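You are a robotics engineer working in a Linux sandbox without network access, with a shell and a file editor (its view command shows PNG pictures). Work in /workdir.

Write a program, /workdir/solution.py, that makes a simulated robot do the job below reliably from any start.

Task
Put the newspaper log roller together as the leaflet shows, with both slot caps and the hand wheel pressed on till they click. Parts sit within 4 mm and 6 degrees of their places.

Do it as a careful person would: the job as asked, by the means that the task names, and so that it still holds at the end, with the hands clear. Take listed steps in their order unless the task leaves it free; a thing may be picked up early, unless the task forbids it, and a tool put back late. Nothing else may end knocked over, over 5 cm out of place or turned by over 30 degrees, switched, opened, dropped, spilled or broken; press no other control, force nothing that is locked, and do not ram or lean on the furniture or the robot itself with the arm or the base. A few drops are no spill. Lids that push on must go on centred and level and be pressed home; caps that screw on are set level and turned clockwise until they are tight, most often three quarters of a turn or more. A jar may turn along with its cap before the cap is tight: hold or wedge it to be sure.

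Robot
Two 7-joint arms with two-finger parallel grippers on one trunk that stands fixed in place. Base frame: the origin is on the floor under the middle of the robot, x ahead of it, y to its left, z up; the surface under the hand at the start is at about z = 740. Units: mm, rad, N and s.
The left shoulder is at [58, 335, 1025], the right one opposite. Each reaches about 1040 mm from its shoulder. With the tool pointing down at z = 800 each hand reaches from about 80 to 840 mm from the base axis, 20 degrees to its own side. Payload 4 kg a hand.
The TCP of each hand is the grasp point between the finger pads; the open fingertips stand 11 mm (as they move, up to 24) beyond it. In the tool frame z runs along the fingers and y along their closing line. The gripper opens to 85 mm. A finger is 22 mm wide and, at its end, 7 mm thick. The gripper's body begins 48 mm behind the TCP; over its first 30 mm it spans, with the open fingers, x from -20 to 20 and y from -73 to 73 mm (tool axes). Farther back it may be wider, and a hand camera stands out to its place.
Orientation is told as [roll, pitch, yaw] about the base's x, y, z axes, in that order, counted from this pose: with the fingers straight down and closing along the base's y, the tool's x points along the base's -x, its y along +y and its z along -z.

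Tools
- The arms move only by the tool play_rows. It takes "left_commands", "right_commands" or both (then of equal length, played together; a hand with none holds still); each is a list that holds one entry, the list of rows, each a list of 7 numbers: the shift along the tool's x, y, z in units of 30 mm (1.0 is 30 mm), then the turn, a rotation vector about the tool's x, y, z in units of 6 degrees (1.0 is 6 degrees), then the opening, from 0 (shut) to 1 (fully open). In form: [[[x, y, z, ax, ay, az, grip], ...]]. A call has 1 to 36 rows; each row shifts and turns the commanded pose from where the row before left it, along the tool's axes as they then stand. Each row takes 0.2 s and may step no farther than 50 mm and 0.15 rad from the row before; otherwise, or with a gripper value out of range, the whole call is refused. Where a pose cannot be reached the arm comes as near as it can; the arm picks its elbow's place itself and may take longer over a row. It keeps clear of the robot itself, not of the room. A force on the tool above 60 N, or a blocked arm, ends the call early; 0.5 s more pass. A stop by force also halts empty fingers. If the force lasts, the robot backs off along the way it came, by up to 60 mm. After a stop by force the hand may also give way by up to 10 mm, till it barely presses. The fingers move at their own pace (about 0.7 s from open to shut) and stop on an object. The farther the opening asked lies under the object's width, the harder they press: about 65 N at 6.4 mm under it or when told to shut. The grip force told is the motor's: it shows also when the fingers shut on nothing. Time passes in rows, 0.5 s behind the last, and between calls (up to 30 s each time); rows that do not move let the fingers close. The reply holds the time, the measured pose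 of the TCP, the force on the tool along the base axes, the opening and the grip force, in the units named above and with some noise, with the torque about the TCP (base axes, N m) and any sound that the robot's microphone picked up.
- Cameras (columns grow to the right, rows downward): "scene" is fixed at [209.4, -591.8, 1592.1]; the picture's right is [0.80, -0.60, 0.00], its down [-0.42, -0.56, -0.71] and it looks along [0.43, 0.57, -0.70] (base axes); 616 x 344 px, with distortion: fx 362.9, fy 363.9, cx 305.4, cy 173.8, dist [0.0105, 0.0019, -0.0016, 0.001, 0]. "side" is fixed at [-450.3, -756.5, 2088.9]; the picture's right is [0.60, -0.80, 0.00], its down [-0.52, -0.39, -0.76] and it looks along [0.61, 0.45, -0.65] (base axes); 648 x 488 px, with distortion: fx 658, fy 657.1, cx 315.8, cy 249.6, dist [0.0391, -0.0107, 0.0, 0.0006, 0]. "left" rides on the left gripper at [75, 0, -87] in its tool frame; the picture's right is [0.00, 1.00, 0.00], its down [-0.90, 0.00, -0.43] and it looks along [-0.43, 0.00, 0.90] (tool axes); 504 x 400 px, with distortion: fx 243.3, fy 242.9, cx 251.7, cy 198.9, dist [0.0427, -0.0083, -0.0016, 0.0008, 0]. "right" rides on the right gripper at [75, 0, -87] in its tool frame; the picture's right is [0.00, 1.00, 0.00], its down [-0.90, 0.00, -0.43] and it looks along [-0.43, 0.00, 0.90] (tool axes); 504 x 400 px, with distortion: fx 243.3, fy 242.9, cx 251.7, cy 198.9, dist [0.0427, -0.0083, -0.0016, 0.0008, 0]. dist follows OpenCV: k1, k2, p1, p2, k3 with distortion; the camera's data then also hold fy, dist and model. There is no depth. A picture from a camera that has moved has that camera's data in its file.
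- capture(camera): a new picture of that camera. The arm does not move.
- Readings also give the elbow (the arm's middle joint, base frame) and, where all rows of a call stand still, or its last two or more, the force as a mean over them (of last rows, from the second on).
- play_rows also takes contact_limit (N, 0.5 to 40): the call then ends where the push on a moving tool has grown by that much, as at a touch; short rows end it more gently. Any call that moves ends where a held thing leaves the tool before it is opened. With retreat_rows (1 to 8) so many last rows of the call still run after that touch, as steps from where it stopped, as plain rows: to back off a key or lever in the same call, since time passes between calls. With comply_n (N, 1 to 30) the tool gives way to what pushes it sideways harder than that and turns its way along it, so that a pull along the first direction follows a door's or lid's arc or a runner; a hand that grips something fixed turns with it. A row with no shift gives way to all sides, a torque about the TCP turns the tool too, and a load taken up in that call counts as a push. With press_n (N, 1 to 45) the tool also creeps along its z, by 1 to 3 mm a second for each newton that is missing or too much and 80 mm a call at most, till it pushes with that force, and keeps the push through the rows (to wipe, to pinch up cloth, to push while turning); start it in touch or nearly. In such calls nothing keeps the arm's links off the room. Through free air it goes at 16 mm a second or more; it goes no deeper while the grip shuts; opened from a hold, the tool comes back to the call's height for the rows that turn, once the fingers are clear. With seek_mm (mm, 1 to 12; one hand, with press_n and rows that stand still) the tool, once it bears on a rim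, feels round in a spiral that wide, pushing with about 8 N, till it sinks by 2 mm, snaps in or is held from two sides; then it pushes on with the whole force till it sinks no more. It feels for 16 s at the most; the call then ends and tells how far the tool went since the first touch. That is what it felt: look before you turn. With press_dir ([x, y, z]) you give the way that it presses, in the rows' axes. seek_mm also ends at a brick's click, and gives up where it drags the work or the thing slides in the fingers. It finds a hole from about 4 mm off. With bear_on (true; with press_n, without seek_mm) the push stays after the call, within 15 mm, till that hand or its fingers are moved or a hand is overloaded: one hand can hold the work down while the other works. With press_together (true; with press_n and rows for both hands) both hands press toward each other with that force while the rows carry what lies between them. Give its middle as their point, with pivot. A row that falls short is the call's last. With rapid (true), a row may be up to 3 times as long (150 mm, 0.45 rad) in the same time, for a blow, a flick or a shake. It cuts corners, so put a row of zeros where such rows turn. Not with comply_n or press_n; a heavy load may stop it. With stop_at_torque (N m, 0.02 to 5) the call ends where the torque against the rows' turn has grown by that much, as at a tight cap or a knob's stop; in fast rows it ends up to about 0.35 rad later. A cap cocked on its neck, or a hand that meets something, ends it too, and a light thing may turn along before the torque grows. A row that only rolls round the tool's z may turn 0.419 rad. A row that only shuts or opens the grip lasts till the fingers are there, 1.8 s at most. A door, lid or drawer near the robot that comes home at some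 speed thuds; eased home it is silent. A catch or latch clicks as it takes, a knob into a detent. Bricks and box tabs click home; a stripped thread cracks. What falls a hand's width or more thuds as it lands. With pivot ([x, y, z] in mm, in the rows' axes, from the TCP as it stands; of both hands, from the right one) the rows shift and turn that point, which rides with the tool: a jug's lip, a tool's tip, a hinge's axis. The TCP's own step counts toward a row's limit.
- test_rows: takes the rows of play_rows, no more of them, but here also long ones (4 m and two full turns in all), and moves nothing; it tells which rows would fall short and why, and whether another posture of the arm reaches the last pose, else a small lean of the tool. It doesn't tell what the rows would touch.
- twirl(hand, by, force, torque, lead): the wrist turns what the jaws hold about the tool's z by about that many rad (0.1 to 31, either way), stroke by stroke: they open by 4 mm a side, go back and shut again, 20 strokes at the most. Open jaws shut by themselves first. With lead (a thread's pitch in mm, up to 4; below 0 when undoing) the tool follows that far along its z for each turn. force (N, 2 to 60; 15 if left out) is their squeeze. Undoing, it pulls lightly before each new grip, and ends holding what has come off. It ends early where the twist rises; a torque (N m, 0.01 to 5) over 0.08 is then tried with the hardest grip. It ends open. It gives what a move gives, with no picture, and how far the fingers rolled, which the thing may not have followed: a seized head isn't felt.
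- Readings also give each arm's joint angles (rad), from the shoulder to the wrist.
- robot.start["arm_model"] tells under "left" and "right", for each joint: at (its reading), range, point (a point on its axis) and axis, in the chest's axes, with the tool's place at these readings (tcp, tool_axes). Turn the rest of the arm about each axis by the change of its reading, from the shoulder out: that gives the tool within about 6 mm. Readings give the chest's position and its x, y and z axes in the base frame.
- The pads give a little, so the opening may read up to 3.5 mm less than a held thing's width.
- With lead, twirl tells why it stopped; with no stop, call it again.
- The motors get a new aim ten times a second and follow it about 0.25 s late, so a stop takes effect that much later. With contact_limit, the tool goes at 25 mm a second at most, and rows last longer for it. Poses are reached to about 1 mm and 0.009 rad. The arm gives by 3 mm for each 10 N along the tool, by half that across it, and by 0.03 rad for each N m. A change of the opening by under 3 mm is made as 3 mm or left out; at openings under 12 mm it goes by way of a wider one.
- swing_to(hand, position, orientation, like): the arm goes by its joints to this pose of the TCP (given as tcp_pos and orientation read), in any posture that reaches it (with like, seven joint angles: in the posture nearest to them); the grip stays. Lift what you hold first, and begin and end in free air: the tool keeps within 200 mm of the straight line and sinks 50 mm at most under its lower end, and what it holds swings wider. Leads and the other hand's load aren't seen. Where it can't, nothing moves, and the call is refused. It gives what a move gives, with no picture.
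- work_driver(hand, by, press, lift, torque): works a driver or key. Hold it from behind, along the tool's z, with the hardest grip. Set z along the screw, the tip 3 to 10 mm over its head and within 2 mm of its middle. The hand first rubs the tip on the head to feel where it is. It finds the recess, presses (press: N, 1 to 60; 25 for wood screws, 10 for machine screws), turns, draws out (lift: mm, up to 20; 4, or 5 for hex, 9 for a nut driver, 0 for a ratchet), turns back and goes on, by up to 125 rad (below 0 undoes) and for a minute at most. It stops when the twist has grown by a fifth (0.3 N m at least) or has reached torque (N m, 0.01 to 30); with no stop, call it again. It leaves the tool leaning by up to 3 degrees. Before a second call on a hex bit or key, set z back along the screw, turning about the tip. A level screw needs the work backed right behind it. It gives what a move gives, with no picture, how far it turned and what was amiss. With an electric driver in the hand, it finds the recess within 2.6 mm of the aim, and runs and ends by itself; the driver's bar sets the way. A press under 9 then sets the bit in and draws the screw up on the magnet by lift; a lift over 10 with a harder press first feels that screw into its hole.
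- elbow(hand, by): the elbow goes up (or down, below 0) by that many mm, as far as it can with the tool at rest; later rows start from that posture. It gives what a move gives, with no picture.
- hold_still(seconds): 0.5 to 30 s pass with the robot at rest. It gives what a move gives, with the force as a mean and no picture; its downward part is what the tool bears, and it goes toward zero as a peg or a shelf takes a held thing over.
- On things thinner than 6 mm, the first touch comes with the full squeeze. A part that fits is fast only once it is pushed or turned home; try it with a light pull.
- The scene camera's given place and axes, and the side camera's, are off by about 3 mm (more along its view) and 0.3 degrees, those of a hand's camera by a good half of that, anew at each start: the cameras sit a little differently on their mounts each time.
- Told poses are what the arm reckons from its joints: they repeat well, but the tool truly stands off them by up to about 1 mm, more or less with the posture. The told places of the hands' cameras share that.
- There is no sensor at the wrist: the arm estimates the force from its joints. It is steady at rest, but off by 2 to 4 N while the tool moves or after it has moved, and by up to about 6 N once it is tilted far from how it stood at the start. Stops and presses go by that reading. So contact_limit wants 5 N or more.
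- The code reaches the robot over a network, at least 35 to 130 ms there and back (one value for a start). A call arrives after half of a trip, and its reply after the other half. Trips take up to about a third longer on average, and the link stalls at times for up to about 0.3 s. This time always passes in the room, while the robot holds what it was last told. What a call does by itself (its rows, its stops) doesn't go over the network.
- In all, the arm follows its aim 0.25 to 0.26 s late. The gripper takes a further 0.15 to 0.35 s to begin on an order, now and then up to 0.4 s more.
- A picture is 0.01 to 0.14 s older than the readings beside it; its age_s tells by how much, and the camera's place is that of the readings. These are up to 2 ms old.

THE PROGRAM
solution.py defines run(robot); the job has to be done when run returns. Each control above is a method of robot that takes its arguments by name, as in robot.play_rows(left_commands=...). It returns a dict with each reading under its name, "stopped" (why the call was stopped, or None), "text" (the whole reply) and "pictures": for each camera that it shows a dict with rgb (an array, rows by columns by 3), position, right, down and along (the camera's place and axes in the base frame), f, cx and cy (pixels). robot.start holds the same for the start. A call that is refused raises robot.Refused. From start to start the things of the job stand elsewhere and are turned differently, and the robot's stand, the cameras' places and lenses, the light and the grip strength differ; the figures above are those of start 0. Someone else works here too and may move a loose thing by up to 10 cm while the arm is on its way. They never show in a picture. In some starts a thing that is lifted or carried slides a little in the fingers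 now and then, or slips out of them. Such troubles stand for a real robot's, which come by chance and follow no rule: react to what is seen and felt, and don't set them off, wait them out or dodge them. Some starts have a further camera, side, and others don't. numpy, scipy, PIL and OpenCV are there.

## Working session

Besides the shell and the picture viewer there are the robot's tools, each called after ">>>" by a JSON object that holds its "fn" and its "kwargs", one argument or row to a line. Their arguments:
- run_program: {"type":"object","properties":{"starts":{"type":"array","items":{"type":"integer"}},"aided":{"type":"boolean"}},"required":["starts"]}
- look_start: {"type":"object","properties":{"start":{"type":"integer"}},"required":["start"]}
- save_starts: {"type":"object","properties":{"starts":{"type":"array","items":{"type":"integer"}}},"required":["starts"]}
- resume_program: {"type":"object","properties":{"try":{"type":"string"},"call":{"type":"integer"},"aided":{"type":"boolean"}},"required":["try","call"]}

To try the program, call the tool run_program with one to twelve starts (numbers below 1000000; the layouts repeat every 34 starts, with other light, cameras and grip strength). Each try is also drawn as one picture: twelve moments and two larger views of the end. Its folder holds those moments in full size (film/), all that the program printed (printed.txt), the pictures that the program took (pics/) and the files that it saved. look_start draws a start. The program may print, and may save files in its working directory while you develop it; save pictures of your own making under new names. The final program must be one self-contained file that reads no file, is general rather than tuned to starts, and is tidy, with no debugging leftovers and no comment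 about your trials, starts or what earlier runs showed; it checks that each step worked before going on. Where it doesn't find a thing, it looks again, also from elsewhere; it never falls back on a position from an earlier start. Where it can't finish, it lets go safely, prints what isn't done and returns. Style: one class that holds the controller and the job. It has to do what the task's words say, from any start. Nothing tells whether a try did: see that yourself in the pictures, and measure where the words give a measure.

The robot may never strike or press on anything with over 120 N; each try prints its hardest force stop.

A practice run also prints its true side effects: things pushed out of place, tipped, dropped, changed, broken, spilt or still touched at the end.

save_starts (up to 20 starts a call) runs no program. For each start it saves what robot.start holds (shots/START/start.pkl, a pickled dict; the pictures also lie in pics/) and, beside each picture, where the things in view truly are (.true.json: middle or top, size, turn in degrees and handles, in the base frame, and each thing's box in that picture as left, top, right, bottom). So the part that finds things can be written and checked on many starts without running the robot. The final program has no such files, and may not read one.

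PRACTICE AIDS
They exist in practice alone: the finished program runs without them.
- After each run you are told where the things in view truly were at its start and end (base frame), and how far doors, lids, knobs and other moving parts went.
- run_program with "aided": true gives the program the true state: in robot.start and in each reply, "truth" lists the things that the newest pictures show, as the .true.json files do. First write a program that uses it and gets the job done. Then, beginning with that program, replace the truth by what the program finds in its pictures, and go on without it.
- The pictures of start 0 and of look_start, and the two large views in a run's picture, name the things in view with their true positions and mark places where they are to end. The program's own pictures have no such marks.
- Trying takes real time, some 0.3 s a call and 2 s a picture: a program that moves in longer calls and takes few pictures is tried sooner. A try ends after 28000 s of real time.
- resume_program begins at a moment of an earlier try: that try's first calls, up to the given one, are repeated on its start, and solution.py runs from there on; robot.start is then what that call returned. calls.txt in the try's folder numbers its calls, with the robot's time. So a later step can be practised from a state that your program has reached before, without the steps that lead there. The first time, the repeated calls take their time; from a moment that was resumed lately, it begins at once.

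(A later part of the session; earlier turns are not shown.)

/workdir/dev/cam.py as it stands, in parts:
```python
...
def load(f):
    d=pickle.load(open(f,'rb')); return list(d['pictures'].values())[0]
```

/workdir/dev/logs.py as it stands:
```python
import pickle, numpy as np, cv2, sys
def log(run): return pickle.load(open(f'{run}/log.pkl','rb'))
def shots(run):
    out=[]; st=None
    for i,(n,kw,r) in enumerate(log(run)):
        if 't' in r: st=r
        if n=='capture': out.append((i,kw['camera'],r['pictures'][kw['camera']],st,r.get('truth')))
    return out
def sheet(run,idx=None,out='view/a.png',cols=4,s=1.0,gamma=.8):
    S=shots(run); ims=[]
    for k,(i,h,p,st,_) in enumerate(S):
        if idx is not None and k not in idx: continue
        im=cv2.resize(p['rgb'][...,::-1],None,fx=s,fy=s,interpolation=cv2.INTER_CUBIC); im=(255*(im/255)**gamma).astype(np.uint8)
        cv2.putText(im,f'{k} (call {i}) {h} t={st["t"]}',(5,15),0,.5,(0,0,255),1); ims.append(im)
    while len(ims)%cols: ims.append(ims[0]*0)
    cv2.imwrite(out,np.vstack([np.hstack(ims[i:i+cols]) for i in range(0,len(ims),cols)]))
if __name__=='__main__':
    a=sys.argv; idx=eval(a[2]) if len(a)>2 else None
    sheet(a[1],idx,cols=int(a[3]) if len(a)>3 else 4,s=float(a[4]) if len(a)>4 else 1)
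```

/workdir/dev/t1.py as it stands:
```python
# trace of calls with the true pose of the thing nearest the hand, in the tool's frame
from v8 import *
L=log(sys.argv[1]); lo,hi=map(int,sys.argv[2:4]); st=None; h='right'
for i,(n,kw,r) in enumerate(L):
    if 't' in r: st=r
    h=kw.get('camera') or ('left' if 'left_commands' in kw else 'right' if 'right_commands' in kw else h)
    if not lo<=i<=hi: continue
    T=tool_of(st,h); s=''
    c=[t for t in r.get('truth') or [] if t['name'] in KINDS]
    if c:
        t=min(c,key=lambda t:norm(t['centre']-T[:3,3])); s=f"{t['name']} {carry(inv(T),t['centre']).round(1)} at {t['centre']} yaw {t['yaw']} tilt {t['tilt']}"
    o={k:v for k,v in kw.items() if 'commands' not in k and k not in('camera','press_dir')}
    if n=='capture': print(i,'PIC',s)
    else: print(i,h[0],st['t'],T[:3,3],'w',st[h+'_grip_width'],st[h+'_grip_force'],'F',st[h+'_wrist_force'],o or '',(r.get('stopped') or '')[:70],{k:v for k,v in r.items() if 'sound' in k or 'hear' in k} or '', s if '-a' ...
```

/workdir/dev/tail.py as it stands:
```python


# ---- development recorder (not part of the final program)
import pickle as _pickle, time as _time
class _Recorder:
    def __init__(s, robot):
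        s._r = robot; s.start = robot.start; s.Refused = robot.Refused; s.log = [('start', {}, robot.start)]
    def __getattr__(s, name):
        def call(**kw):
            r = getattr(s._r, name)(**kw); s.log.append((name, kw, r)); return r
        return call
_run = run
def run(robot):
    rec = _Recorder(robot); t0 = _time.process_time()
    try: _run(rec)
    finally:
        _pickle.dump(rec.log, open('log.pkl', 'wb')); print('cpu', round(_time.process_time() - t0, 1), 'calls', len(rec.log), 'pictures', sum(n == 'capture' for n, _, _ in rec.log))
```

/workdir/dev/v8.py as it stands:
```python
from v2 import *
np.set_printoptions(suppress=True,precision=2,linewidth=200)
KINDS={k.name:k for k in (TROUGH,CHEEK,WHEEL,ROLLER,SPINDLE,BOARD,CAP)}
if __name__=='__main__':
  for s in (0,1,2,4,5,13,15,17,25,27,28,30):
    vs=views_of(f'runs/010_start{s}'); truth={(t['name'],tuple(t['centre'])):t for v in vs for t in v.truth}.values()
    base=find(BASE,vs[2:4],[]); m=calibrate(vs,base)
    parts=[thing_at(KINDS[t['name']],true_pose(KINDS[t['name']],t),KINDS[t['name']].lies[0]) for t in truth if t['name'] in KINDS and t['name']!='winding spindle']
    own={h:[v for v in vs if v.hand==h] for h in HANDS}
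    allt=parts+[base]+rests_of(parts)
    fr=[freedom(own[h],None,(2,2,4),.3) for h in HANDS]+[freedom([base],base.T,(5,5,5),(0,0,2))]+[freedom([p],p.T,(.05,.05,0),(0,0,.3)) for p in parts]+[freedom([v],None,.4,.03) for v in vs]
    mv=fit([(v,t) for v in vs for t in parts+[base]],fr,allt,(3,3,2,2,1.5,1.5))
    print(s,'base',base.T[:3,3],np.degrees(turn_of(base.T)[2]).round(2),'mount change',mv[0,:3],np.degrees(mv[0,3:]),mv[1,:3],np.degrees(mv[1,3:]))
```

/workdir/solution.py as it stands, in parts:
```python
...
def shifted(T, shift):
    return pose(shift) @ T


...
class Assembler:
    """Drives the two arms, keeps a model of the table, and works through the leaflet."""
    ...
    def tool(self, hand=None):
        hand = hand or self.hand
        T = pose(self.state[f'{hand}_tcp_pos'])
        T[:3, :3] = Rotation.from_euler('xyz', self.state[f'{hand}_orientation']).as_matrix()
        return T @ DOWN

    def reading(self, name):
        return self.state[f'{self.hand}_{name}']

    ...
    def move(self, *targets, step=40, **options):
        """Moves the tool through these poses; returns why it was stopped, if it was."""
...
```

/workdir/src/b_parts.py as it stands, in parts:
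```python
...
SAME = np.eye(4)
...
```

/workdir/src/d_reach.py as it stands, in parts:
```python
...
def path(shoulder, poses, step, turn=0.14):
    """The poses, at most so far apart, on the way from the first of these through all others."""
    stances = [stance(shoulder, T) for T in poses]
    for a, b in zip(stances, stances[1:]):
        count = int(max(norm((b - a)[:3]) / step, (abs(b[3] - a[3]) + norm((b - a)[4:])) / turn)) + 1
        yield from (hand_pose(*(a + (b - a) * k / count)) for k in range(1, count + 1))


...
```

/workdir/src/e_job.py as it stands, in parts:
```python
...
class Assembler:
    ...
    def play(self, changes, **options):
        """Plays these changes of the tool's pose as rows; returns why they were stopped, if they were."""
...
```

```bash
cd /workdir && cut -c1-70 runs/013_start30/printed.txt | grep -v '^$' | head -48; python3 dev/t1.py runs/013_start30 150 237 -a | cut -c1-230 | grep -E "press|heard|PIC|contact" | sed 's/stopped in row.*as muc/STOP/' | tail -42
```

```text
 water trough right 0.2 55 81 [ 0.  1. 15.] [ 0.   -0.1  -0.99]
   seen 0.55 [0.4 0.2]   seen 0.56 [0.3 0.1]
   load [ 5.2 -0.   4.1] [ 0.1 -4.2 -0.3] 0.79 drift [-0.1  0.3 -1.7]
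   load [4.7 0.1 0.2] [ 0.1  5.  -0.3] 0.76 drift [-0.2 -0.2 -1.7]
   load [-0.3 -0.  -3.5] [ 0.   0.6 -0.2] 0.68 drift [-0.3  0.1 -1.3]
   load [0.3 0.1 3.5] [ 0.  -0.  -0.3] 0.73 drift [-0.7 -0.1 -0.6]
   inserted False [ 0.5  0.1 -1.1] [2.0, 0.6, 3.0]
   load [0.2 0.1 3.3] [ 0.  -0.  -0.2] 0.75 drift [-0.4 -0.1 -1.8]
 side cheek left 0.3 12 38 [ 1.  0. 55.] [-0.1   0.   -0.99]
   seen 0.74 [0.3 1.3]   seen 0.84 [0.2 0.2]
   load [-0.8 -0.1  0.9] [-0.2 -0.3 -0. ] 0.83 drift [ 0.1 -0.4 -1.2]
   load [-0.4 -0.3  0.5] [ 0.  -0.2 -0.1] 0.83 drift [ 0.2 -0.3 -0.8]
   inserted False [ 0.4 -0.7  0.4] [1.5, 0.3, 0.6]
   load [ 0.1 -0.1 -0.1] [-0.   0.5 -0. ] 0.72 drift [ 0.3 -0.3 -0.3]
 side cheek left 0.0 12 38 [ 0.  0. 55.] [ 0.  0. -1.]
   seen 0.67 [0.4 0.1]   seen 0.78 [0.2 0.4]
   load [0.1 0.  0.5] [ 0.  -0.3  0. ] 0.83 drift [ 0.3 -0.7 -0.9]
   load [ 4.2  0.2 12. ] [-0.3 -0.5  0.1] 0.86 drift [ 0.4 -0.7 -0.4]
   load [-0.1 -0.   0.1] [-0.1 -0.1 -0. ] 0.82 drift [ 0.2 -0.9 -0.9]
   load [-0.2  0.   0.1] [-0.  -0.1  0. ] 0.82 drift [ 0.2 -0.8 -0.5]
   inserted False [0.1 0.  0.1] [-0.9, -1.9, 0.7]
   load [0.2 0.  0.1] [-0.1  0.   0. ] 0.75 drift [ 0.3 -0.9 -0. ]
 winding spindle right 1.7 22 48 [  0. -22. -17.] [0.   0.1  0.99]
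   seen 0.55 [1.1 0. ]   seen 0.59 [0.2 0. ]
   load [0.3 0.5 1.1] [-0.2 -0.6  0. ] 0.89 drift [-0.5  0.7 -1. ]
   load [-0.2  0.7  3.3] [-0.3 -0.6  0. ] 0.93 drift [-0.3  0.3 -0.4]
   load [0.8 0.6 1.7] [-0.2 -0.8 -0. ] 0.98 drift [-0.   0.5 -0.5]
   load [-0.6  0.7  1.6] [-0.3 -2.  -0. ] 0.92 drift [-0.1  0.5 -0.7]
   inserted False [-0.1  0.8  0.3] [-2.1, -0.7, 1.8]
   load [-0.5  0.5  1.3] [-0.2 -1.2 -0. ] 0.94 drift [-0.2  0.2 -0.8]
 pressure roller right 1.0 32 58 [  0. -20. -14.] [0. 0. 1.]
   seen 0.68 [0.7 0. ]   seen 0.75 [0.1 0. ]
   load [0.5 0.1 2.4] [-0.   0.1  0. ] 0.88 drift [-0.  -0.2 -1.2]
   load [ 0.3 -0.   2.2] [-0.   0.2  0. ] 0.88 drift [ 0.1 -0.3 -0.8]
   inserted False [-0.5 -0.9 -0.2] [3.2, -1.2, -0.9]
   load [ 0.6 -0.1  0.8] [-0.  -0.7  0.1] 0.87 drift [ 0.1  0.2 -0.9]
 slot cap left 1.5 19 45 [ 2.  0. 23.] [-0.1   0.   -0.99]
   seen 0.78 [0.6 0.5]   seen 0.75 [0.1 0.2]
   load [-1.5 -0.2  4.7] [ 0.1 -0.3 -0.1] 0.83 drift [-0.  -0.3 -1. ]
   load [-1.5 -0.3  5.1] [ 0.1 -0.5 -0.1] 0.92 drift [ 0.2 -0.2 -0.4]
   inserted False [-0.2 -0.3  0.8] [-0.8, 1.2, 4.6]
   pressed 15 [-0.4 -1.   0.2] [-3.0, 1.9, 13.7] : [-0.5, -0.1, 1024.6
   pressed 25 [-0.2 -1.  -0.5] [-6.5, 3.9, 24.4] 0, 1024.9]|chest axes
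   pressed 35 [-0.1 -2.  -0.6] [-9.3, 5.5, 34.9] n: [-1.0, 0.1, 1024.9
   pressed 45 [-0.  -2.4 -0.8] [-10.6, 6.2, 43.9] n: [-1.1, 0.3, 1024.
   unloaded [ 0.2 -2.4 -0.7] [-5.0, 0.3, 13.3]
   load [-1.4 -0.3  5.8] [ 0.2 -3.5 -0.1] 0.88 drift [ 0.2 -0.3 -0.9]
 slot cap left 0.1 19 45 [ 0.  0. 19.] [ 0.  0. -1.]
152 PIC slot cap [-1.3 -0.9 25.4] at [639.0, -61.0, 894.0] yaw -90.0 tilt 0
154 l 270.6 [637.8 -61.9 902.6] w 18.4 40.5 F [-0.8, 1.2, 4.6] {'contact_limit': 8}   slot cap [-0.9 -0.  25.7] at [640.0, -62.0, 877.0] yaw -90.0 tilt 0
155 l 271.9 [637.6 -62.6 902. ] w 18.4 40.5 F [-3.0, 1.9, 13.7] {'press_n': 15}   slot cap [-0.8 -0.8 25.1] at [640.0, -62.0, 877.0] yaw -90.0 tilt 1
156 l 273.3 [637.8 -62.6 901.3] w 18.4 40.4 F [-6.5, 3.9, 24.4] {'press_n': 25}  {'heard': 'snap'} slot cap [-1.   0.3 25.4] at [640.0, -63.0, 876.0] yaw -90.0 tilt 0
157 l 274.6 [637.9 -63.6 901.2] w 18.4 41.3 F [-9.3, 5.5, 34.9] {'press_n': 35}   slot cap [-1.2 -0.8 25.3] at [640.0, -63.0, 876.0] yaw -90.0 tilt 1
158 l 276.0 [638. -64. 901.] w 18.4 40.7 F [-10.6, 6.2, 43.9] {'press_n': 45}   slot cap [-1.4 -0.3 25. ] at [640.0, -64.0, 876.0] yaw -90.0 tilt 1
160 PIC slot cap [-0.5 -0.2 25.3] at [641.0, -64.0, 876.0] yaw -90.0 tilt 1
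165 PIC slot cap [-5.8  1.9 73.5] at [640.0, -63.0, 876.0] yaw -90.0 tilt 0
168 PIC slot cap [ 5.5 -1.2 86.3] at [414.0, 545.0, 748.0] yaw 46.0 tilt 0
169 l 294.1 [414.4 544.6 766.7] w 45.2 0.0 F [-1.4, 1.3, -0.2] {'contact_limit': 12}   slot cap [-0.5 -0.1 18.7] at [414.0, 545.0, 748.0] yaw 46.0 tilt 0
170 PIC slot cap [-0.5 -0.1 18.7] at [414.0, 545.0, 748.0] yaw 46.0 tilt 0
175 PIC slot cap [ 0.8 -0.5 19.8] at [640.0, 165.0, 919.0] yaw 90.0 tilt 0
177 PIC slot cap [ 0.4  0.2 19.5] at [641.0, 162.0, 896.0] yaw 90.0 tilt 0
179 l 307.6 [639.3 161.9 905.1] w 18.4 40.4 F [-2.8, 0.9, 0.5] {'contact_limit': 8} STOPh  slot cap [ 0.6 -0.1 20.1] at [640.0, 162.0, 885.0] yaw 90.0 tilt 0
180 l 308.9 [639.6 162.  905.1] w 18.4 40.9 F [-5.5, 1.5, 15.0] {'press_n': 15}   slot cap [ 0.4 -0.  20.1] at [640.0, 162.0, 885.0] yaw 90.0 tilt 0
181 l 310.2 [639.7 161.7 905. ] w 18.4 41.0 F [-8.8, 2.2, 25.0] {'press_n': 25}   slot cap [ 1.2 -0.3 20. ] at [641.0, 162.0, 885.0] yaw 90.0 tilt 0
182 l 311.6 [641.  161.8 896.7] w 18.4 40.9 F [-5.5, 1.0, 22.6] {'press_n': 35}   slot cap [ 0.9 -0.2 16.7] at [642.0, 162.0, 880.0] yaw 90.0 tilt 14
183 l 313.0 [641.3 161.4 896.3] w 18.4 41.2 F [-14.5, 1.9, 43.3] {'press_n': 45}   slot cap [ 0.4  0.3 16.3] at [642.0, 161.0, 880.0] yaw 90.0 tilt 14
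185 PIC slot cap [ 0.5 -0.7 16.5] at [642.0, 162.0, 880.0] yaw 90.0 tilt 14
190 PIC slot cap [ 3.7 -0.8 71.2] at [642.0, 162.0, 880.0] yaw 90.0 tilt 13
193 PIC feed board [-8.6  1.3 88.3] at [519.0, 448.0, 746.0] yaw 166.0 tilt 0
194 l 330.9 [530.7 445.6 767.8] w 62.4 0.0 F [-2.0, 1.4, 0.4] {'contact_limit': 12}   feed board [-11.8   0.6  21.8] at [519.0, 448.0, 746.0] yaw 166.0 tilt 0
195 PIC feed board [-11.8   0.6  21.8] at [519.0, 448.0, 746.0] yaw 166.0 tilt 0
200 PIC feed board [-11.7  -0.3  22. ] at [579.0, 50.0, 855.0] yaw 90.0 tilt 0
202 PIC feed board [-11.5   0.1  22. ] at [579.0, 50.0, 831.0] yaw 90.0 tilt 0
204 l 345.7 [579.5  38.7 838.3] w 36.0 40.1 F [-0.4, 1.3, -0.4] {'contact_limit': 8}   feed board [-11.4  -0.5  22.3] at [580.0, 50.0, 816.0] yaw 90.0 tilt 0
205 PIC feed board [-11.4  -0.5  22.3] at [580.0, 50.0, 816.0] yaw 90.0 tilt 0
208 l 349.7 [578.9  38.8 911.4] w 40.8 0.0 F [-1.6, 0.2, -1.5]    pressure roller [-10.5 -61.1  65.4] at [640.0, 49.0, 846.0] yaw 0.0 tilt 90
209 l 351.5 [579.   38.7 911.4] w 85.2 0.1 F [-1.6, 0.2, -1.3]    pressure roller [-10.6 -61.   65.4] at [640.0, 49.0, 846.0] yaw 0.0 tilt 90
210 PIC pressure roller [-10.6 -61.   65.4] at [640.0, 49.0, 846.0] yaw 0.0 tilt 90
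214 PIC hand wheel [ 7.   1.5 79.1] at [679.0, -303.0, 772.0] yaw -21.0 tilt 90
215 r 364.4 [ 676.6 -309.1  781.4] w 78.0 0.0 F [0.5, 0.0, 1.8] {'contact_limit': 12}   hand wheel [6.5 0.1 9.4] at [679.0, -303.0, 772.0] yaw -21.0 tilt 90
216 PIC hand wheel [6.5 0.1 9.4] at [679.0, -303.0, 772.0] yaw -21.0 tilt 90
221 PIC hand wheel [ 5.8  0.5 11.8] at [639.0, -123.0, 844.0] yaw -1.0 tilt 90
223 PIC hand wheel [ 5.8 -0.1 12.3] at [639.0, -122.0, 821.0] yaw 1.0 tilt 90
225 r 376.3 [ 639.  -105.2  833.4] w 52.4 40.4 F [1.3, -2.7, -3.1] {'contact_limit': 8}   hand wheel [ 6.1  1.  11.4] at [640.0, -99.0, 822.0] yaw 0.0 tilt 90
226 r 377.6 [ 640.4 -103.8  832.9] w 52.4 40.9 F [-0.3, -13.6, -2.0] {'press_n': 15}   hand wheel [ 5.8  0.6 11.9] at [641.0, -98.0, 821.0] yaw -3.0 tilt 90
227 r 379.0 [ 641.3 -102.8  832.8] w 52.4 40.5 F [-3.0, -23.3, 0.3] {'press_n': 25}   hand wheel [ 6.   0.7 11.7] at [642.0, -97.0, 821.0] yaw -9.0 tilt 89
228 r 380.4 [ 642.  -101.4  833.3] w 52.4 40.7 F [-5.6, -33.9, 3.7] {'press_n': 35}  {'heard': 'snap'} hand wheel [ 5.7  0.  12.2] at [642.0, -96.0, 821.0] yaw -8.0 tilt 89
229 r 381.7 [ 642.4 -100.8  833.4] w 52.4 41.1 F [-8.3, -41.9, 3.0] {'press_n': 45}   hand wheel [ 6.3  0.6 11.2] at [643.0, -95.0, 822.0] yaw -8.0 tilt 89
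231 PIC hand wheel [ 6.2  0.4 11.4] at [641.0, -96.0, 820.0] yaw 2.0 tilt 90
236 PIC slot cap [19.5  6.5 28.5] at [640.0, -63.0, 876.0] yaw -90.0 tilt 1
```

View /workdir/runs/013_start30/film.png

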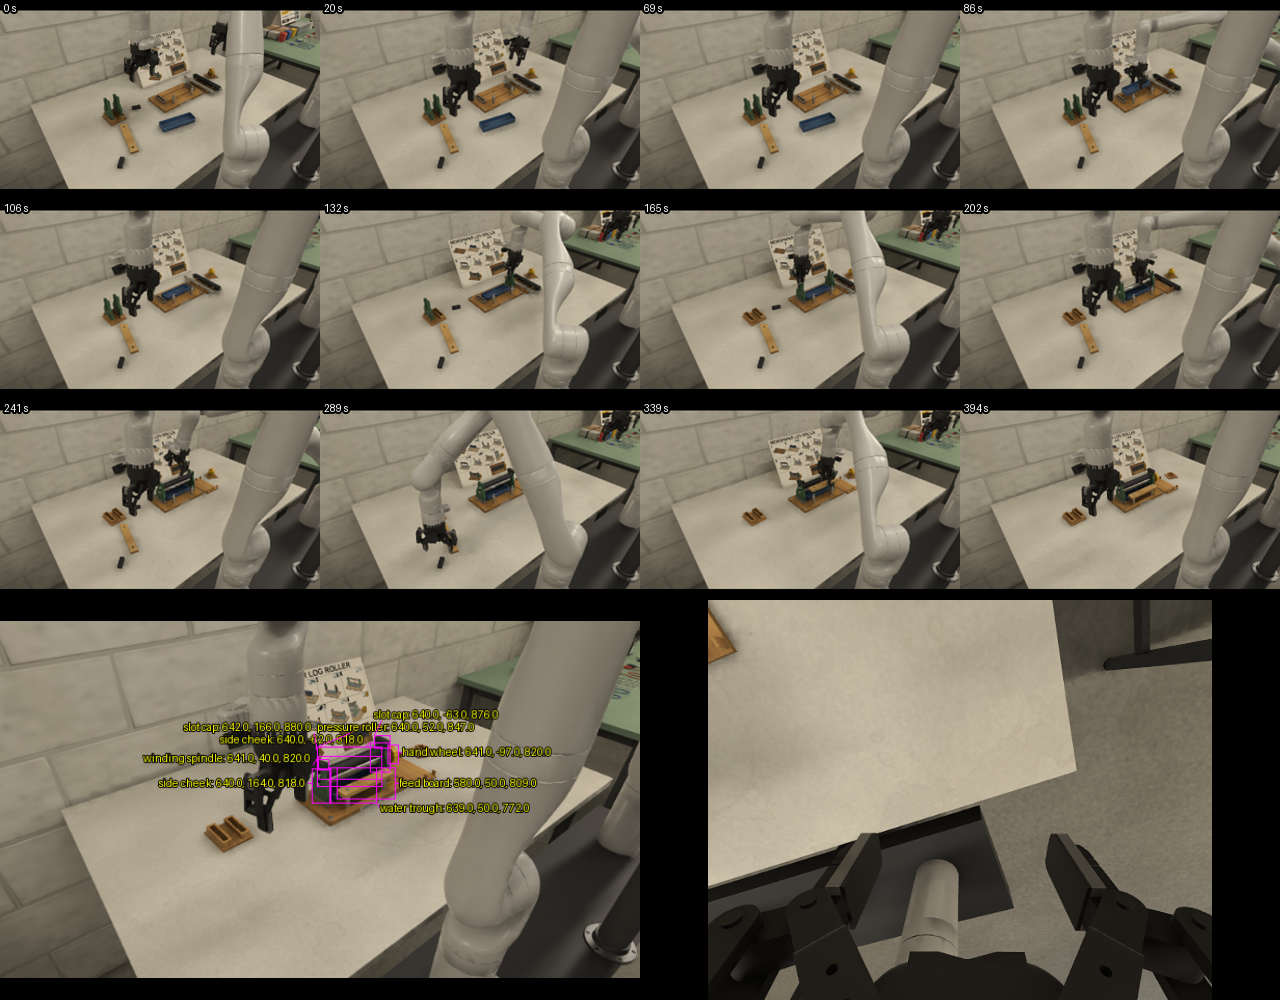

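```bash
cd /workdir && python3 - <<'E'
import sys; sys.path.insert(0,'dev')
from logs import *
L=log('runs/013_start30')
for i in (152,177,179,181,185,205,223,231):
    print(i,[(t['name'][-6:],t['centre'],t['yaw'],t['tilt']) for t in L[i][2]['truth'] if t['name'] in('side cheek','slot cap','winding spindle')])
ims=[]
for i in (152,160,177,185,190,202,223,231):
    p=list(L[i][2]['pictures'].values())[0]['rgb'][...,::-1][110:350,132:372]
    ims.append((255*(cv2.resize(p,None,fx=2,fy=2,interpolation=cv2.INTER_CUBIC)/255)**.55).astype(np.uint8))
r=pickle.load(open('runs/007_start30/cap_under.pkl','rb')); a=list(r['pictures'].values())[0]['rgb'][...,::-1][120:180,225:285]
r=pickle.load(open('runs/007_start30/cap_under2.pkl','rb')); b=list(r['pictures'].values())[0]['rgb'][...,::-1]
ims+=[(255*(cv2.resize(a,(480,480),interpolation=cv2.INTER_CUBIC)/255)**.5).astype(np.uint8),(255*(cv2.resize(b[60:300,132:372],(480,480),interpolation=cv2.INTER_CUBIC)/255)**.5).astype(np.uint8)]
cv2.imwrite('view/a.png',np.vstack([np.hstack(ims[:5]),np.hstack(ims[5:])]))
E
```

```text
152 [(' cheek', [640.0, 162.0, 818.0], -90.0, 0), (' cheek', [640.0, -62.0, 818.0], -90.0, 0), ('pindle', [640.0, 38.0, 820.0], -180.0, 90), ('ot cap', [414.0, 545.0, 748.0], 46.0, 0), ('ot cap', [639.0, -61.0, 894.0], -90.0, 0)]
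177 [(' cheek', [640.0, 163.0, 818.0], -90.0, 0), (' cheek', [640.0, -62.0, 818.0], -90.0, 0), ('pindle', [640.0, 37.0, 820.0], -180.0, 90), ('ot cap', [641.0, 162.0, 896.0], 90.0, 0), ('ot cap', [640.0, -63.0, 876.0], -90.0, 0)]
179 [(' cheek', [640.0, 162.0, 818.0], -90.0, 0), (' cheek', [640.0, -62.0, 818.0], -90.0, 1), ('pindle', [640.0, 37.0, 820.0], -180.0, 90), ('ot cap', [640.0, 162.0, 885.0], 90.0, 0), ('ot cap', [640.0, -63.0, 876.0], -90.0, 1)]
181 [(' cheek', [640.0, 162.0, 818.0], -90.0, 0), (' cheek', [640.0, -62.0, 818.0], -90.0, 0), ('pindle', [641.0, 37.0, 820.0], -180.0, 90), ('ot cap', [641.0, 162.0, 885.0], 90.0, 0), ('ot cap', [640.0, -62.0, 876.0], -90.0, 0)]
185 [(' cheek', [640.0, 162.0, 818.0], -90.0, 0), (' cheek', [640.0, -62.0, 818.0], -90.0, 0), ('pindle', [641.0, 37.0, 820.0], -180.0, 90), ('ot cap', [642.0, 162.0, 880.0], 90.0, 14), ('ot cap', [640.0, -62.0, 876.0], -90.0, 0)]
205 [(' cheek', [640.0, 162.0, 818.0], -90.0, 0), (' cheek', [640.0, -62.0, 818.0], -90.0, 0), ('pindle', [641.0, 37.0, 820.0], -180.0, 90), ('ot cap', [642.0, 162.0, 880.0], 90.0, 13), ('ot cap', [640.0, -62.0, 876.0], -90.0, 0)]
223 [(' cheek', [640.0, 162.0, 818.0], -90.0, 0), (' cheek', [640.0, -62.0, 818.0], -90.0, 0), ('pindle', [641.0, 37.0, 820.0], -180.0, 90), ('ot cap', [642.0, 162.0, 880.0], 90.0, 13), ('ot cap', [640.0, -62.0, 876.0], -90.0, 0)]
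231 [(' cheek', [640.0, 165.0, 818.0], -90.0, 3), (' cheek', [640.0, -62.0, 818.0], -90.0, 0), ('pindle', [641.0, 41.0, 820.0], -180.0, 90), ('ot cap', [642.0, 168.0, 880.0], 90.0, 14), ('ot cap', [640.0, -63.0, 876.0], -90.0, 0)]
```

View /workdir/view/a.png

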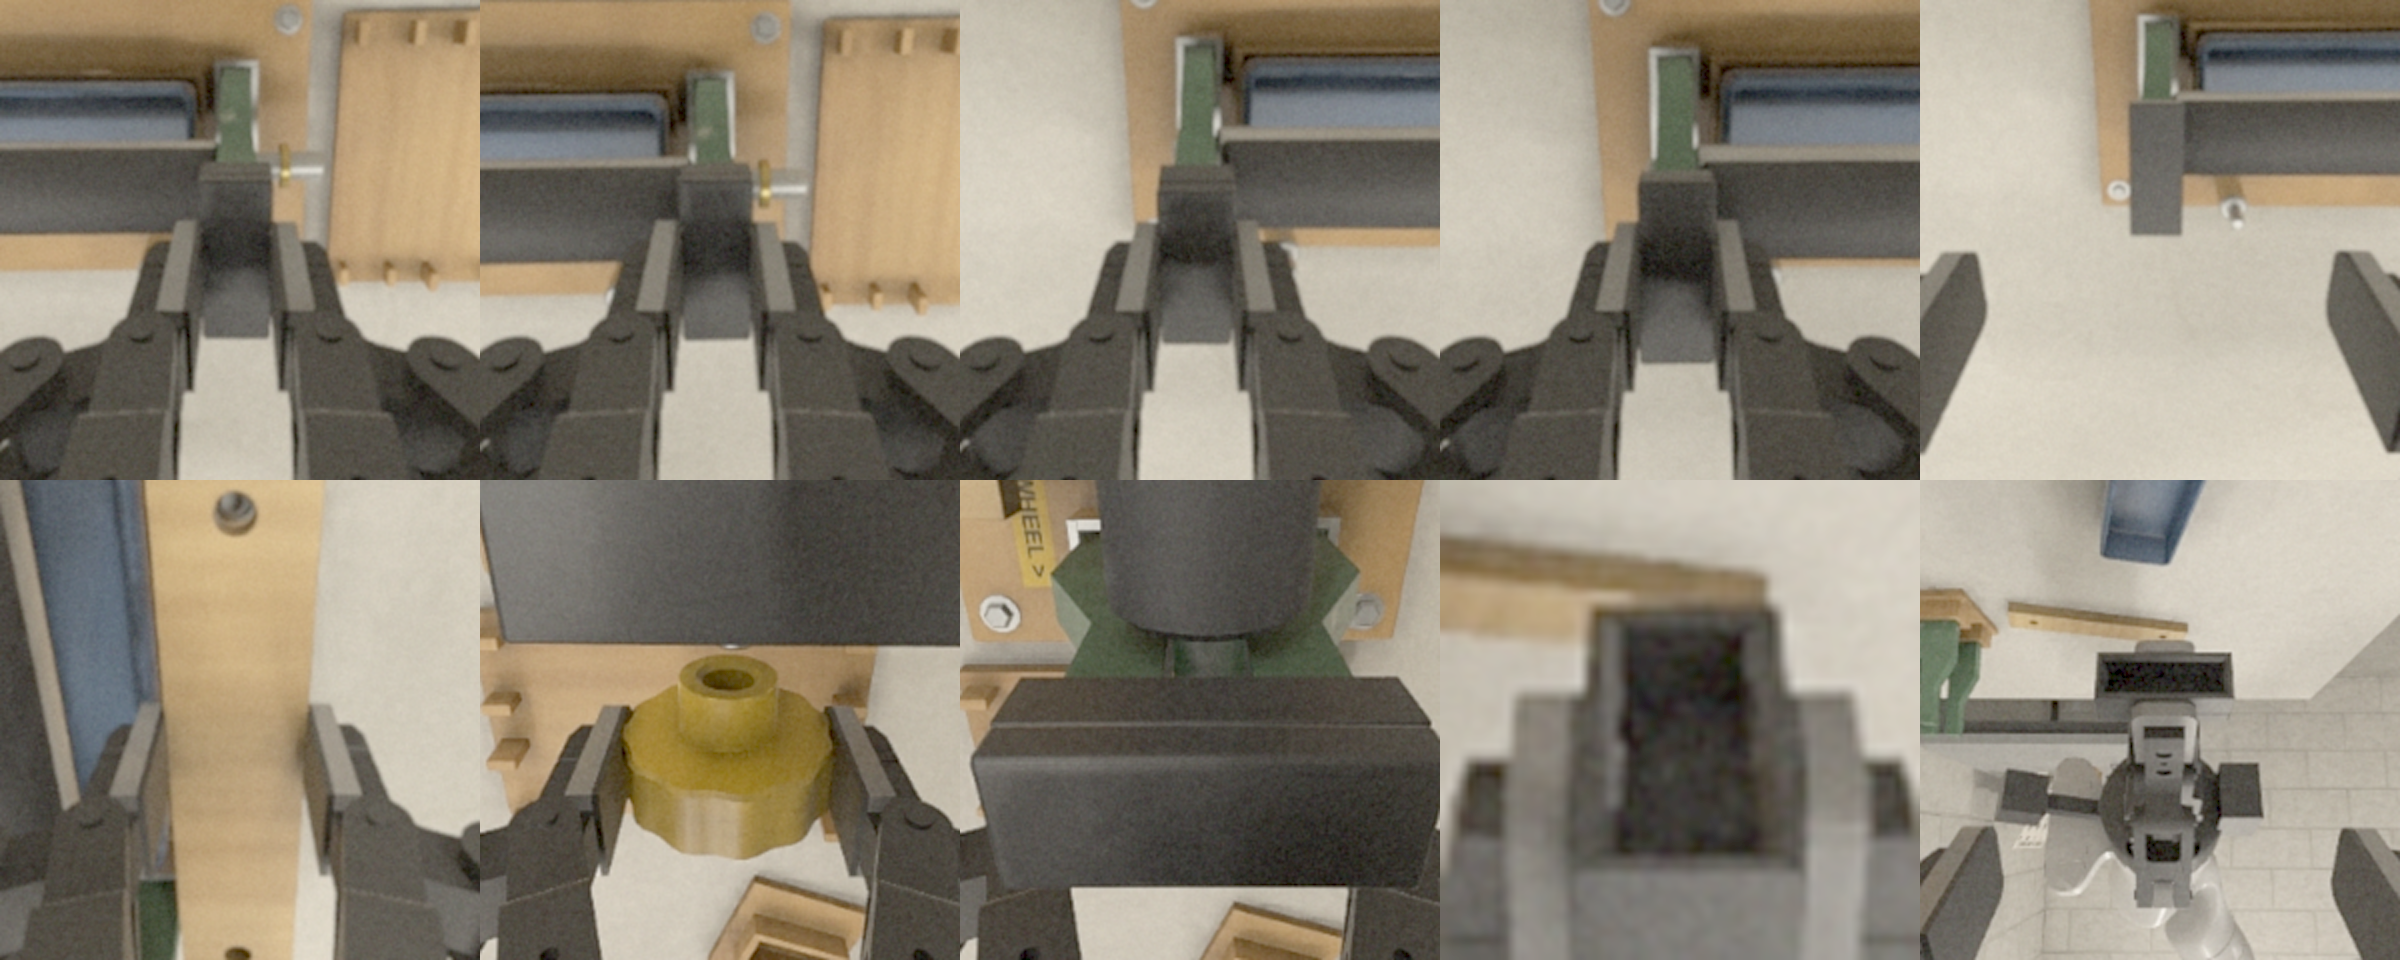

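```bash
cd /workdir
grep -n "" runs/013_start30/calls.txt | sed -n 176,181p | cut -c1-150
cat > dev/exp.py <<'E'
import sys,glob
s=''.join(open(f).read() for f in sorted(glob.glob('/workdir/src/*.py')))
open('/workdir/solution.py','w').write(s+'\n'+open(sys.argv[1]).read()+open('/workdir/dev/tail.py').read())
E
cat > dev/x1.py <<'E'
def run(robot):
    np.set_printoptions(suppress=True,precision=1)
    A=Assembler(robot); A.hand='left'; A.openings['left']=0; H=A.tool()
    def tr():
        c=[t for t in A.state['truth'] if t['name']=='slot cap']; t=min(c,key=lambda t:norm(t['centre']-A.tool()[:3,3])); return t['centre'],t['tilt']
    for dx,dy in [(x,0) for x in (-3.5,-2.5,-1.5,-1,-.5,0,.5,1,2)]+[(-1,y) for y in (-3,-2,-1,1,2,3)]:
        T=shifted(H,(dx,dy,0)); A.move(T,step=3); p=A.tool()[:3,3]
        st=A.move(shifted(T,(0,0,-17)),step=2,contact_limit=7)
        print(dx,dy,p,'->',A.tool()[:3,3],int(bool(st)),tr(),A.reading('wrist_force'))
        A.move(shifted(A.tool(),(0,0,H[2,3]-A.tool()[2,3])),step=5)
E
python3 dev/exp.py dev/x1.py
```

```text
176:176 304.2 s play_rows
177:177 304.2 s capture
178:178 305.7 s play_rows
179:179 307.6 s play_rows
180:180 308.9 s play_rows
181:181 310.2 s play_rows
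```

>>> {"fn": "resume_program", "kwargs": {
  "try": "runs/013_start30",
  "call": 178,
  "aided": true
}}

```text
start 30: the program ran to its end; ended at 369 s after 45 calls; force stops 0; side effects: lr cap0 is still touched; picture: runs/014_start30/film.png
truly, at the start (base frame, mm): side cheek middle [686.0, 456.0, 808.0], turned -87.0 degrees; side cheek middle [689.0, 404.0, 808.0], turned -87.0 degrees; water trough middle [453.0, 204.0, 754.0], turned -103.0 degrees; feed board middle [519.0, 448.0, 746.0], turned 166.0 degrees; winding spindle middle [633.0, -139.0, 759.0], turned -90.0 degrees; pressure roller middle [620.0, -195.0, 764.0], turned -90.0 degrees; slot cap middle [414.0, 545.0, 748.0], turned 46.0 degrees; slot cap middle [686.0, 297.0, 748.0], turned -18.0 degrees; hand wheel middle [679.0, -303.0, 772.0], turned -21.0 degrees; shaft rest middle [620.0, -167.0, 752.0], turned -90.0 degrees; cheek holder middle [687.0, 430.0, 753.0], turned -87.0 degrees; wheel rest middle [677.0, -309.0, 749.0], turned -111.0 degrees; leaflet middle [918.0, -58.0, 873.0], turned -91.0 degrees
truly, at the end (base frame, mm): side cheek middle [640.0, 162.0, 818.0], turned -90.0 degrees; side cheek middle [640.0, -62.0, 818.0], turned -90.0 degrees; water trough middle [639.0, 50.0, 772.0], turned -90.0 degrees; feed board middle [519.0, 448.0, 746.0], turned 166.0 degrees; winding spindle middle [640.0, 37.0, 820.0], turned -180.0 degrees; pressure roller middle [640.0, 49.0, 846.0], turned 0.0 degrees; slot cap middle [639.0, 166.0, 895.0], turned 90.0 degrees; slot cap middle [640.0, -62.0, 876.0], turned -90.0 degrees; hand wheel middle [679.0, -303.0, 772.0], turned -21.0 degrees; cheek holder middle [687.0, 430.0, 753.0], turned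 -87.0 degrees; leaflet middle [918.0, -58.0, 873.0], turned -91.0 degrees; shaft rest middle [620.0, -167.0, 752.0], turned -90.0 degrees
-3.5 0 [635.8 162.  914.3] -> [636.2 162.2 905.8] 1 ([637.0, 162.0, 886.0], 0) [-1.0, 1.7, -0.7]
-2.5 0 [637.  163.  914.2] -> [638.1 162.9 904.8] 1 ([639.0, 163.0, 885.0], 0) [-0.3, 1.4, 1.6]
-1.5 0 [637.  162.6 916.1] -> [637.1 161.5 906.1] 1 ([638.0, 162.0, 886.0], 0) [-0.6, -0.4, 0.9]
-1 0 [638.6 164.  913.2] -> [638.4 163.5 897.3] 0 ([639.0, 164.0, 877.0], 1) [-1.8, 0.1, -0.8]
-0.5 0 [638.6 163.5 913.5] -> [638.9 163.3 904.5] 1 ([640.0, 163.0, 885.0], 1) [-1.9, 0.4, 0.0]
0 0 [640.2 163.4 914.8] -> [639.5 162.4 905.6] 1 ([641.0, 163.0, 886.0], 0) [-0.5, 1.6, -0.1]
0.5 0 [640.5 163.7 915.6] -> [641.1 163.6 905.9] 1 ([642.0, 164.0, 886.0], 1) [-1.2, 2.1, -0.2]
1 0 [640.1 162.8 915.5] -> [639.9 163.  905. ] 1 ([641.0, 163.0, 885.0], 1) [-0.8, 0.5, -1.9]
2 0 [641.5 162.9 915.3] -> [642.4 162.8 906. ] 1 ([643.0, 163.0, 886.0], 1) [0.5, 0.9, 0.8]
-1 -3 [638.1 159.9 915.1] -> [638.4 160.1 905.8] 1 ([639.0, 160.0, 886.0], 0) [0.2, 1.6, 1.3]
-1 -2 [638.8 160.5 914.5] -> [638.4 161.  898. ] 0 ([639.0, 161.0, 878.0], 1) [-0.2, 3.4, 1.6]
-1 -1 [638.1 162.1 914.9] -> [638.5 162.  897.6] 0 ([639.0, 162.0, 878.0], 1) [0.1, 1.1, 0.1]
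-1 1 [638.7 163.9 915.3] -> [638.7 163.4 906. ] 1 ([639.0, 164.0, 886.0], 0) [-1.6, 1.3, -0.1]
-1 2 [638.2 164.9 915.2] -> [638.6 165.1 905.8] 1 ([640.0, 165.0, 886.0], 1) [-1.5, 0.6, 0.8]
-1 3 [639.2 166.2 914.5] -> [638.6 165.9 905.6] 1 ([639.0, 166.0, 886.0], 1) [-0.5, 0.6, -0.3]
cpu 0.2 calls 46 pictures 0
```

```bash
cd /workdir && cat > dev/x1.py <<'E'
def run(robot):
    np.set_printoptions(suppress=True,precision=1)
    A=Assembler(robot); A.hand='left'; A.openings['left']=0; H=A.tool(); known=set(A.state)|{'stopped','text','truth','pictures'}
    def tr():
        c=[t for t in A.state['truth'] if t['name']=='slot cap']; t=min(c,key=lambda t:norm(t['centre']-A.tool()[:3,3])); return t['centre'],t['tilt']
    for dx,dy in [(-3.5,0),(-2.5,0),(0,0),(1,0),(2,0),(0,2),(-2,-3),(1,-2),(-3,2.5)]:
        T=shifted(H,(dx,dy,0)); A.move(T,step=3); p=A.tool()[:3,3]
        st=A.move(shifted(T,(0,0,-17)),step=2,contact_limit=7); q=A.tool()[:3,3]; t0=A.state['t']
        A.play([SAME]*2,press_n=10,seek_mm=4)
        print(dx,dy,q,'->',A.tool()[:3,3],round(A.state['t']-t0,1),tr(),A.reading('wrist_force'),A.state['stopped'],{k:v for k,v in A.state.items() if k not in known})
        A.aims['left']=shifted(A.tool(),(0,0,-5))
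        A.move(shifted(A.tool(),(0,0,H[2,3]-A.tool()[2,3]+5)),step=5); A.aims['left']=A.tool()
E
python3 dev/exp.py dev/x1.py
```

```text
(no output)
```

>>> {"fn": "resume_program", "kwargs": {
  "try": "runs/013_start30",
  "call": 178,
  "aided": true
}}

```text
start 30: the program ran to its end; ended at 418 s after 36 calls; force stops 0; side effects: lr cap0 is still touched; picture: runs/015_start30/film.png
truly, at the start (base frame, mm): side cheek middle [686.0, 456.0, 808.0], turned -87.0 degrees; side cheek middle [689.0, 404.0, 808.0], turned -87.0 degrees; water trough middle [453.0, 204.0, 754.0], turned -103.0 degrees; feed board middle [519.0, 448.0, 746.0], turned 166.0 degrees; winding spindle middle [633.0, -139.0, 759.0], turned -90.0 degrees; pressure roller middle [620.0, -195.0, 764.0], turned -90.0 degrees; slot cap middle [414.0, 545.0, 748.0], turned 46.0 degrees; slot cap middle [686.0, 297.0, 748.0], turned -18.0 degrees; hand wheel middle [679.0, -303.0, 772.0], turned -21.0 degrees; shaft rest middle [620.0, -167.0, 752.0], turned -90.0 degrees; cheek holder middle [687.0, 430.0, 753.0], turned -87.0 degrees; wheel rest middle [677.0, -309.0, 749.0], turned -111.0 degrees; leaflet middle [918.0, -58.0, 873.0], turned -91.0 degrees
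truly, at the end (base frame, mm): side cheek middle [640.0, 162.0, 818.0], turned -90.0 degrees; side cheek middle [640.0, -62.0, 818.0], turned -90.0 degrees; water trough middle [639.0, 50.0, 772.0], turned -90.0 degrees; feed board middle [519.0, 448.0, 746.0], turned 166.0 degrees; winding spindle middle [640.0, 38.0, 820.0], turned -180.0 degrees; pressure roller middle [640.0, 50.0, 846.0], turned 0.0 degrees; slot cap middle [637.0, 168.0, 899.0], turned 91.0 degrees; slot cap middle [640.0, -62.0, 876.0], turned -90.0 degrees; hand wheel middle [679.0, -303.0, 772.0], turned -21.0 degrees; cheek holder middle [687.0, 430.0, 753.0], turned -87.0 degrees; leaflet middle [918.0, -58.0, 873.0], turned -91.0 degrees; shaft rest middle [620.0, -167.0, 752.0], turned -90.0 degrees
14], 'right_mean force': [0.36, -0.17, 0.36], 'the left tool went since the first touch': [-2.0, -2.4, -8.2], 'stopped in row 2 (left hand)': 'it sank and bears again, or is held from two sides; the commanded pose is now the measured one'}
2 0 [641.4 163.4 905.7] -> [638.3 163.8 896.9] 4.6 ([640.0, 164.0, 877.0], 1) [-0.5, 0.6, 1.8] stopped in row 2 (left hand): it sank and bears again, or is held from two sides; the commanded pose is now the measured one {'left_mean force': [-0.93, 1.09, 6.55], 'right_mean force': [0.18, -0.14, 0.32], 'the left tool went since the first touch': [-3.1, 0.3, -8.7], 'stopped in row 2 (left hand)': 'it sank and bears again, or is held from two sides; the commanded pose is now the measured one'}
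0 2 [640.1 164.1 905.8] -> [638.2 160.6 897.2] 12.0 ([639.0, 161.0, 877.0], 1) [-0.6, 1.4, 1.2] stopped in row 2 (left hand): it sank and bears again, or is held from two sides; the commanded pose is now the measured one {'left_mean force': [-1.79, 1.27, 6.84], 'right_mean force': [0.31, -0.21, 0.34], 'the left tool went since the first touch': [-2.0, -3.9, -8.7], 'stopped in row 2 (left hand)': 'it sank and bears again, or is held from two sides; the commanded pose is now the measured one'}
-2 -3 [637.7 159.7 905.1] -> [638.3 160.3 897.1] 3.1 ([639.0, 160.0, 877.0], 1) [-3.1, 2.9, 0.5] stopped in row 2 (left hand): it sank and bears again, or is held from two sides; the commanded pose is now the measured one {'left_mean force': [-2.45, 2.49, 4.69], 'right_mean force': [0.24, -0.44, 0.09], 'the left tool went since the first touch': [0.6, 0.3, -7.8], 'stopped in row 2 (left hand)': 'it sank and bears again, or is held from two sides; the commanded pose is now the measured one'}
1 -2 [640.7 160.1 906.1] -> [638.2 161.1 896.9] 4.4 ([640.0, 161.0, 877.0], 1) [-1.3, 1.9, 0.8] stopped in row 2 (left hand): it sank and bears again, or is held from two sides; the commanded pose is now the measured one {'left_mean force': [-0.89, 1.86, 6.94], 'right_mean force': [0.29, -0.53, 0.16], 'the left tool went since the first touch': [-2.7, 0.6, -8.9], 'stopped in row 2 (left hand)': 'it sank and bears again, or is held from two sides; the commanded pose is now the measured one'}
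-3 2.5 [637.1 165.8 905.7] -> [636.7 165.8 905.5] 17.2 ([638.0, 166.0, 886.0], 1) [0.6, -0.9, 7.5] None {'left_mean force': [-0.73, 0.9, 6.82], 'right_mean force': [0.42, -0.56, 0.13], 'the left tool went since the first touch': [-0.6, 0.0, -0.2]}
cpu 0.2 calls 37 pictures 0
```

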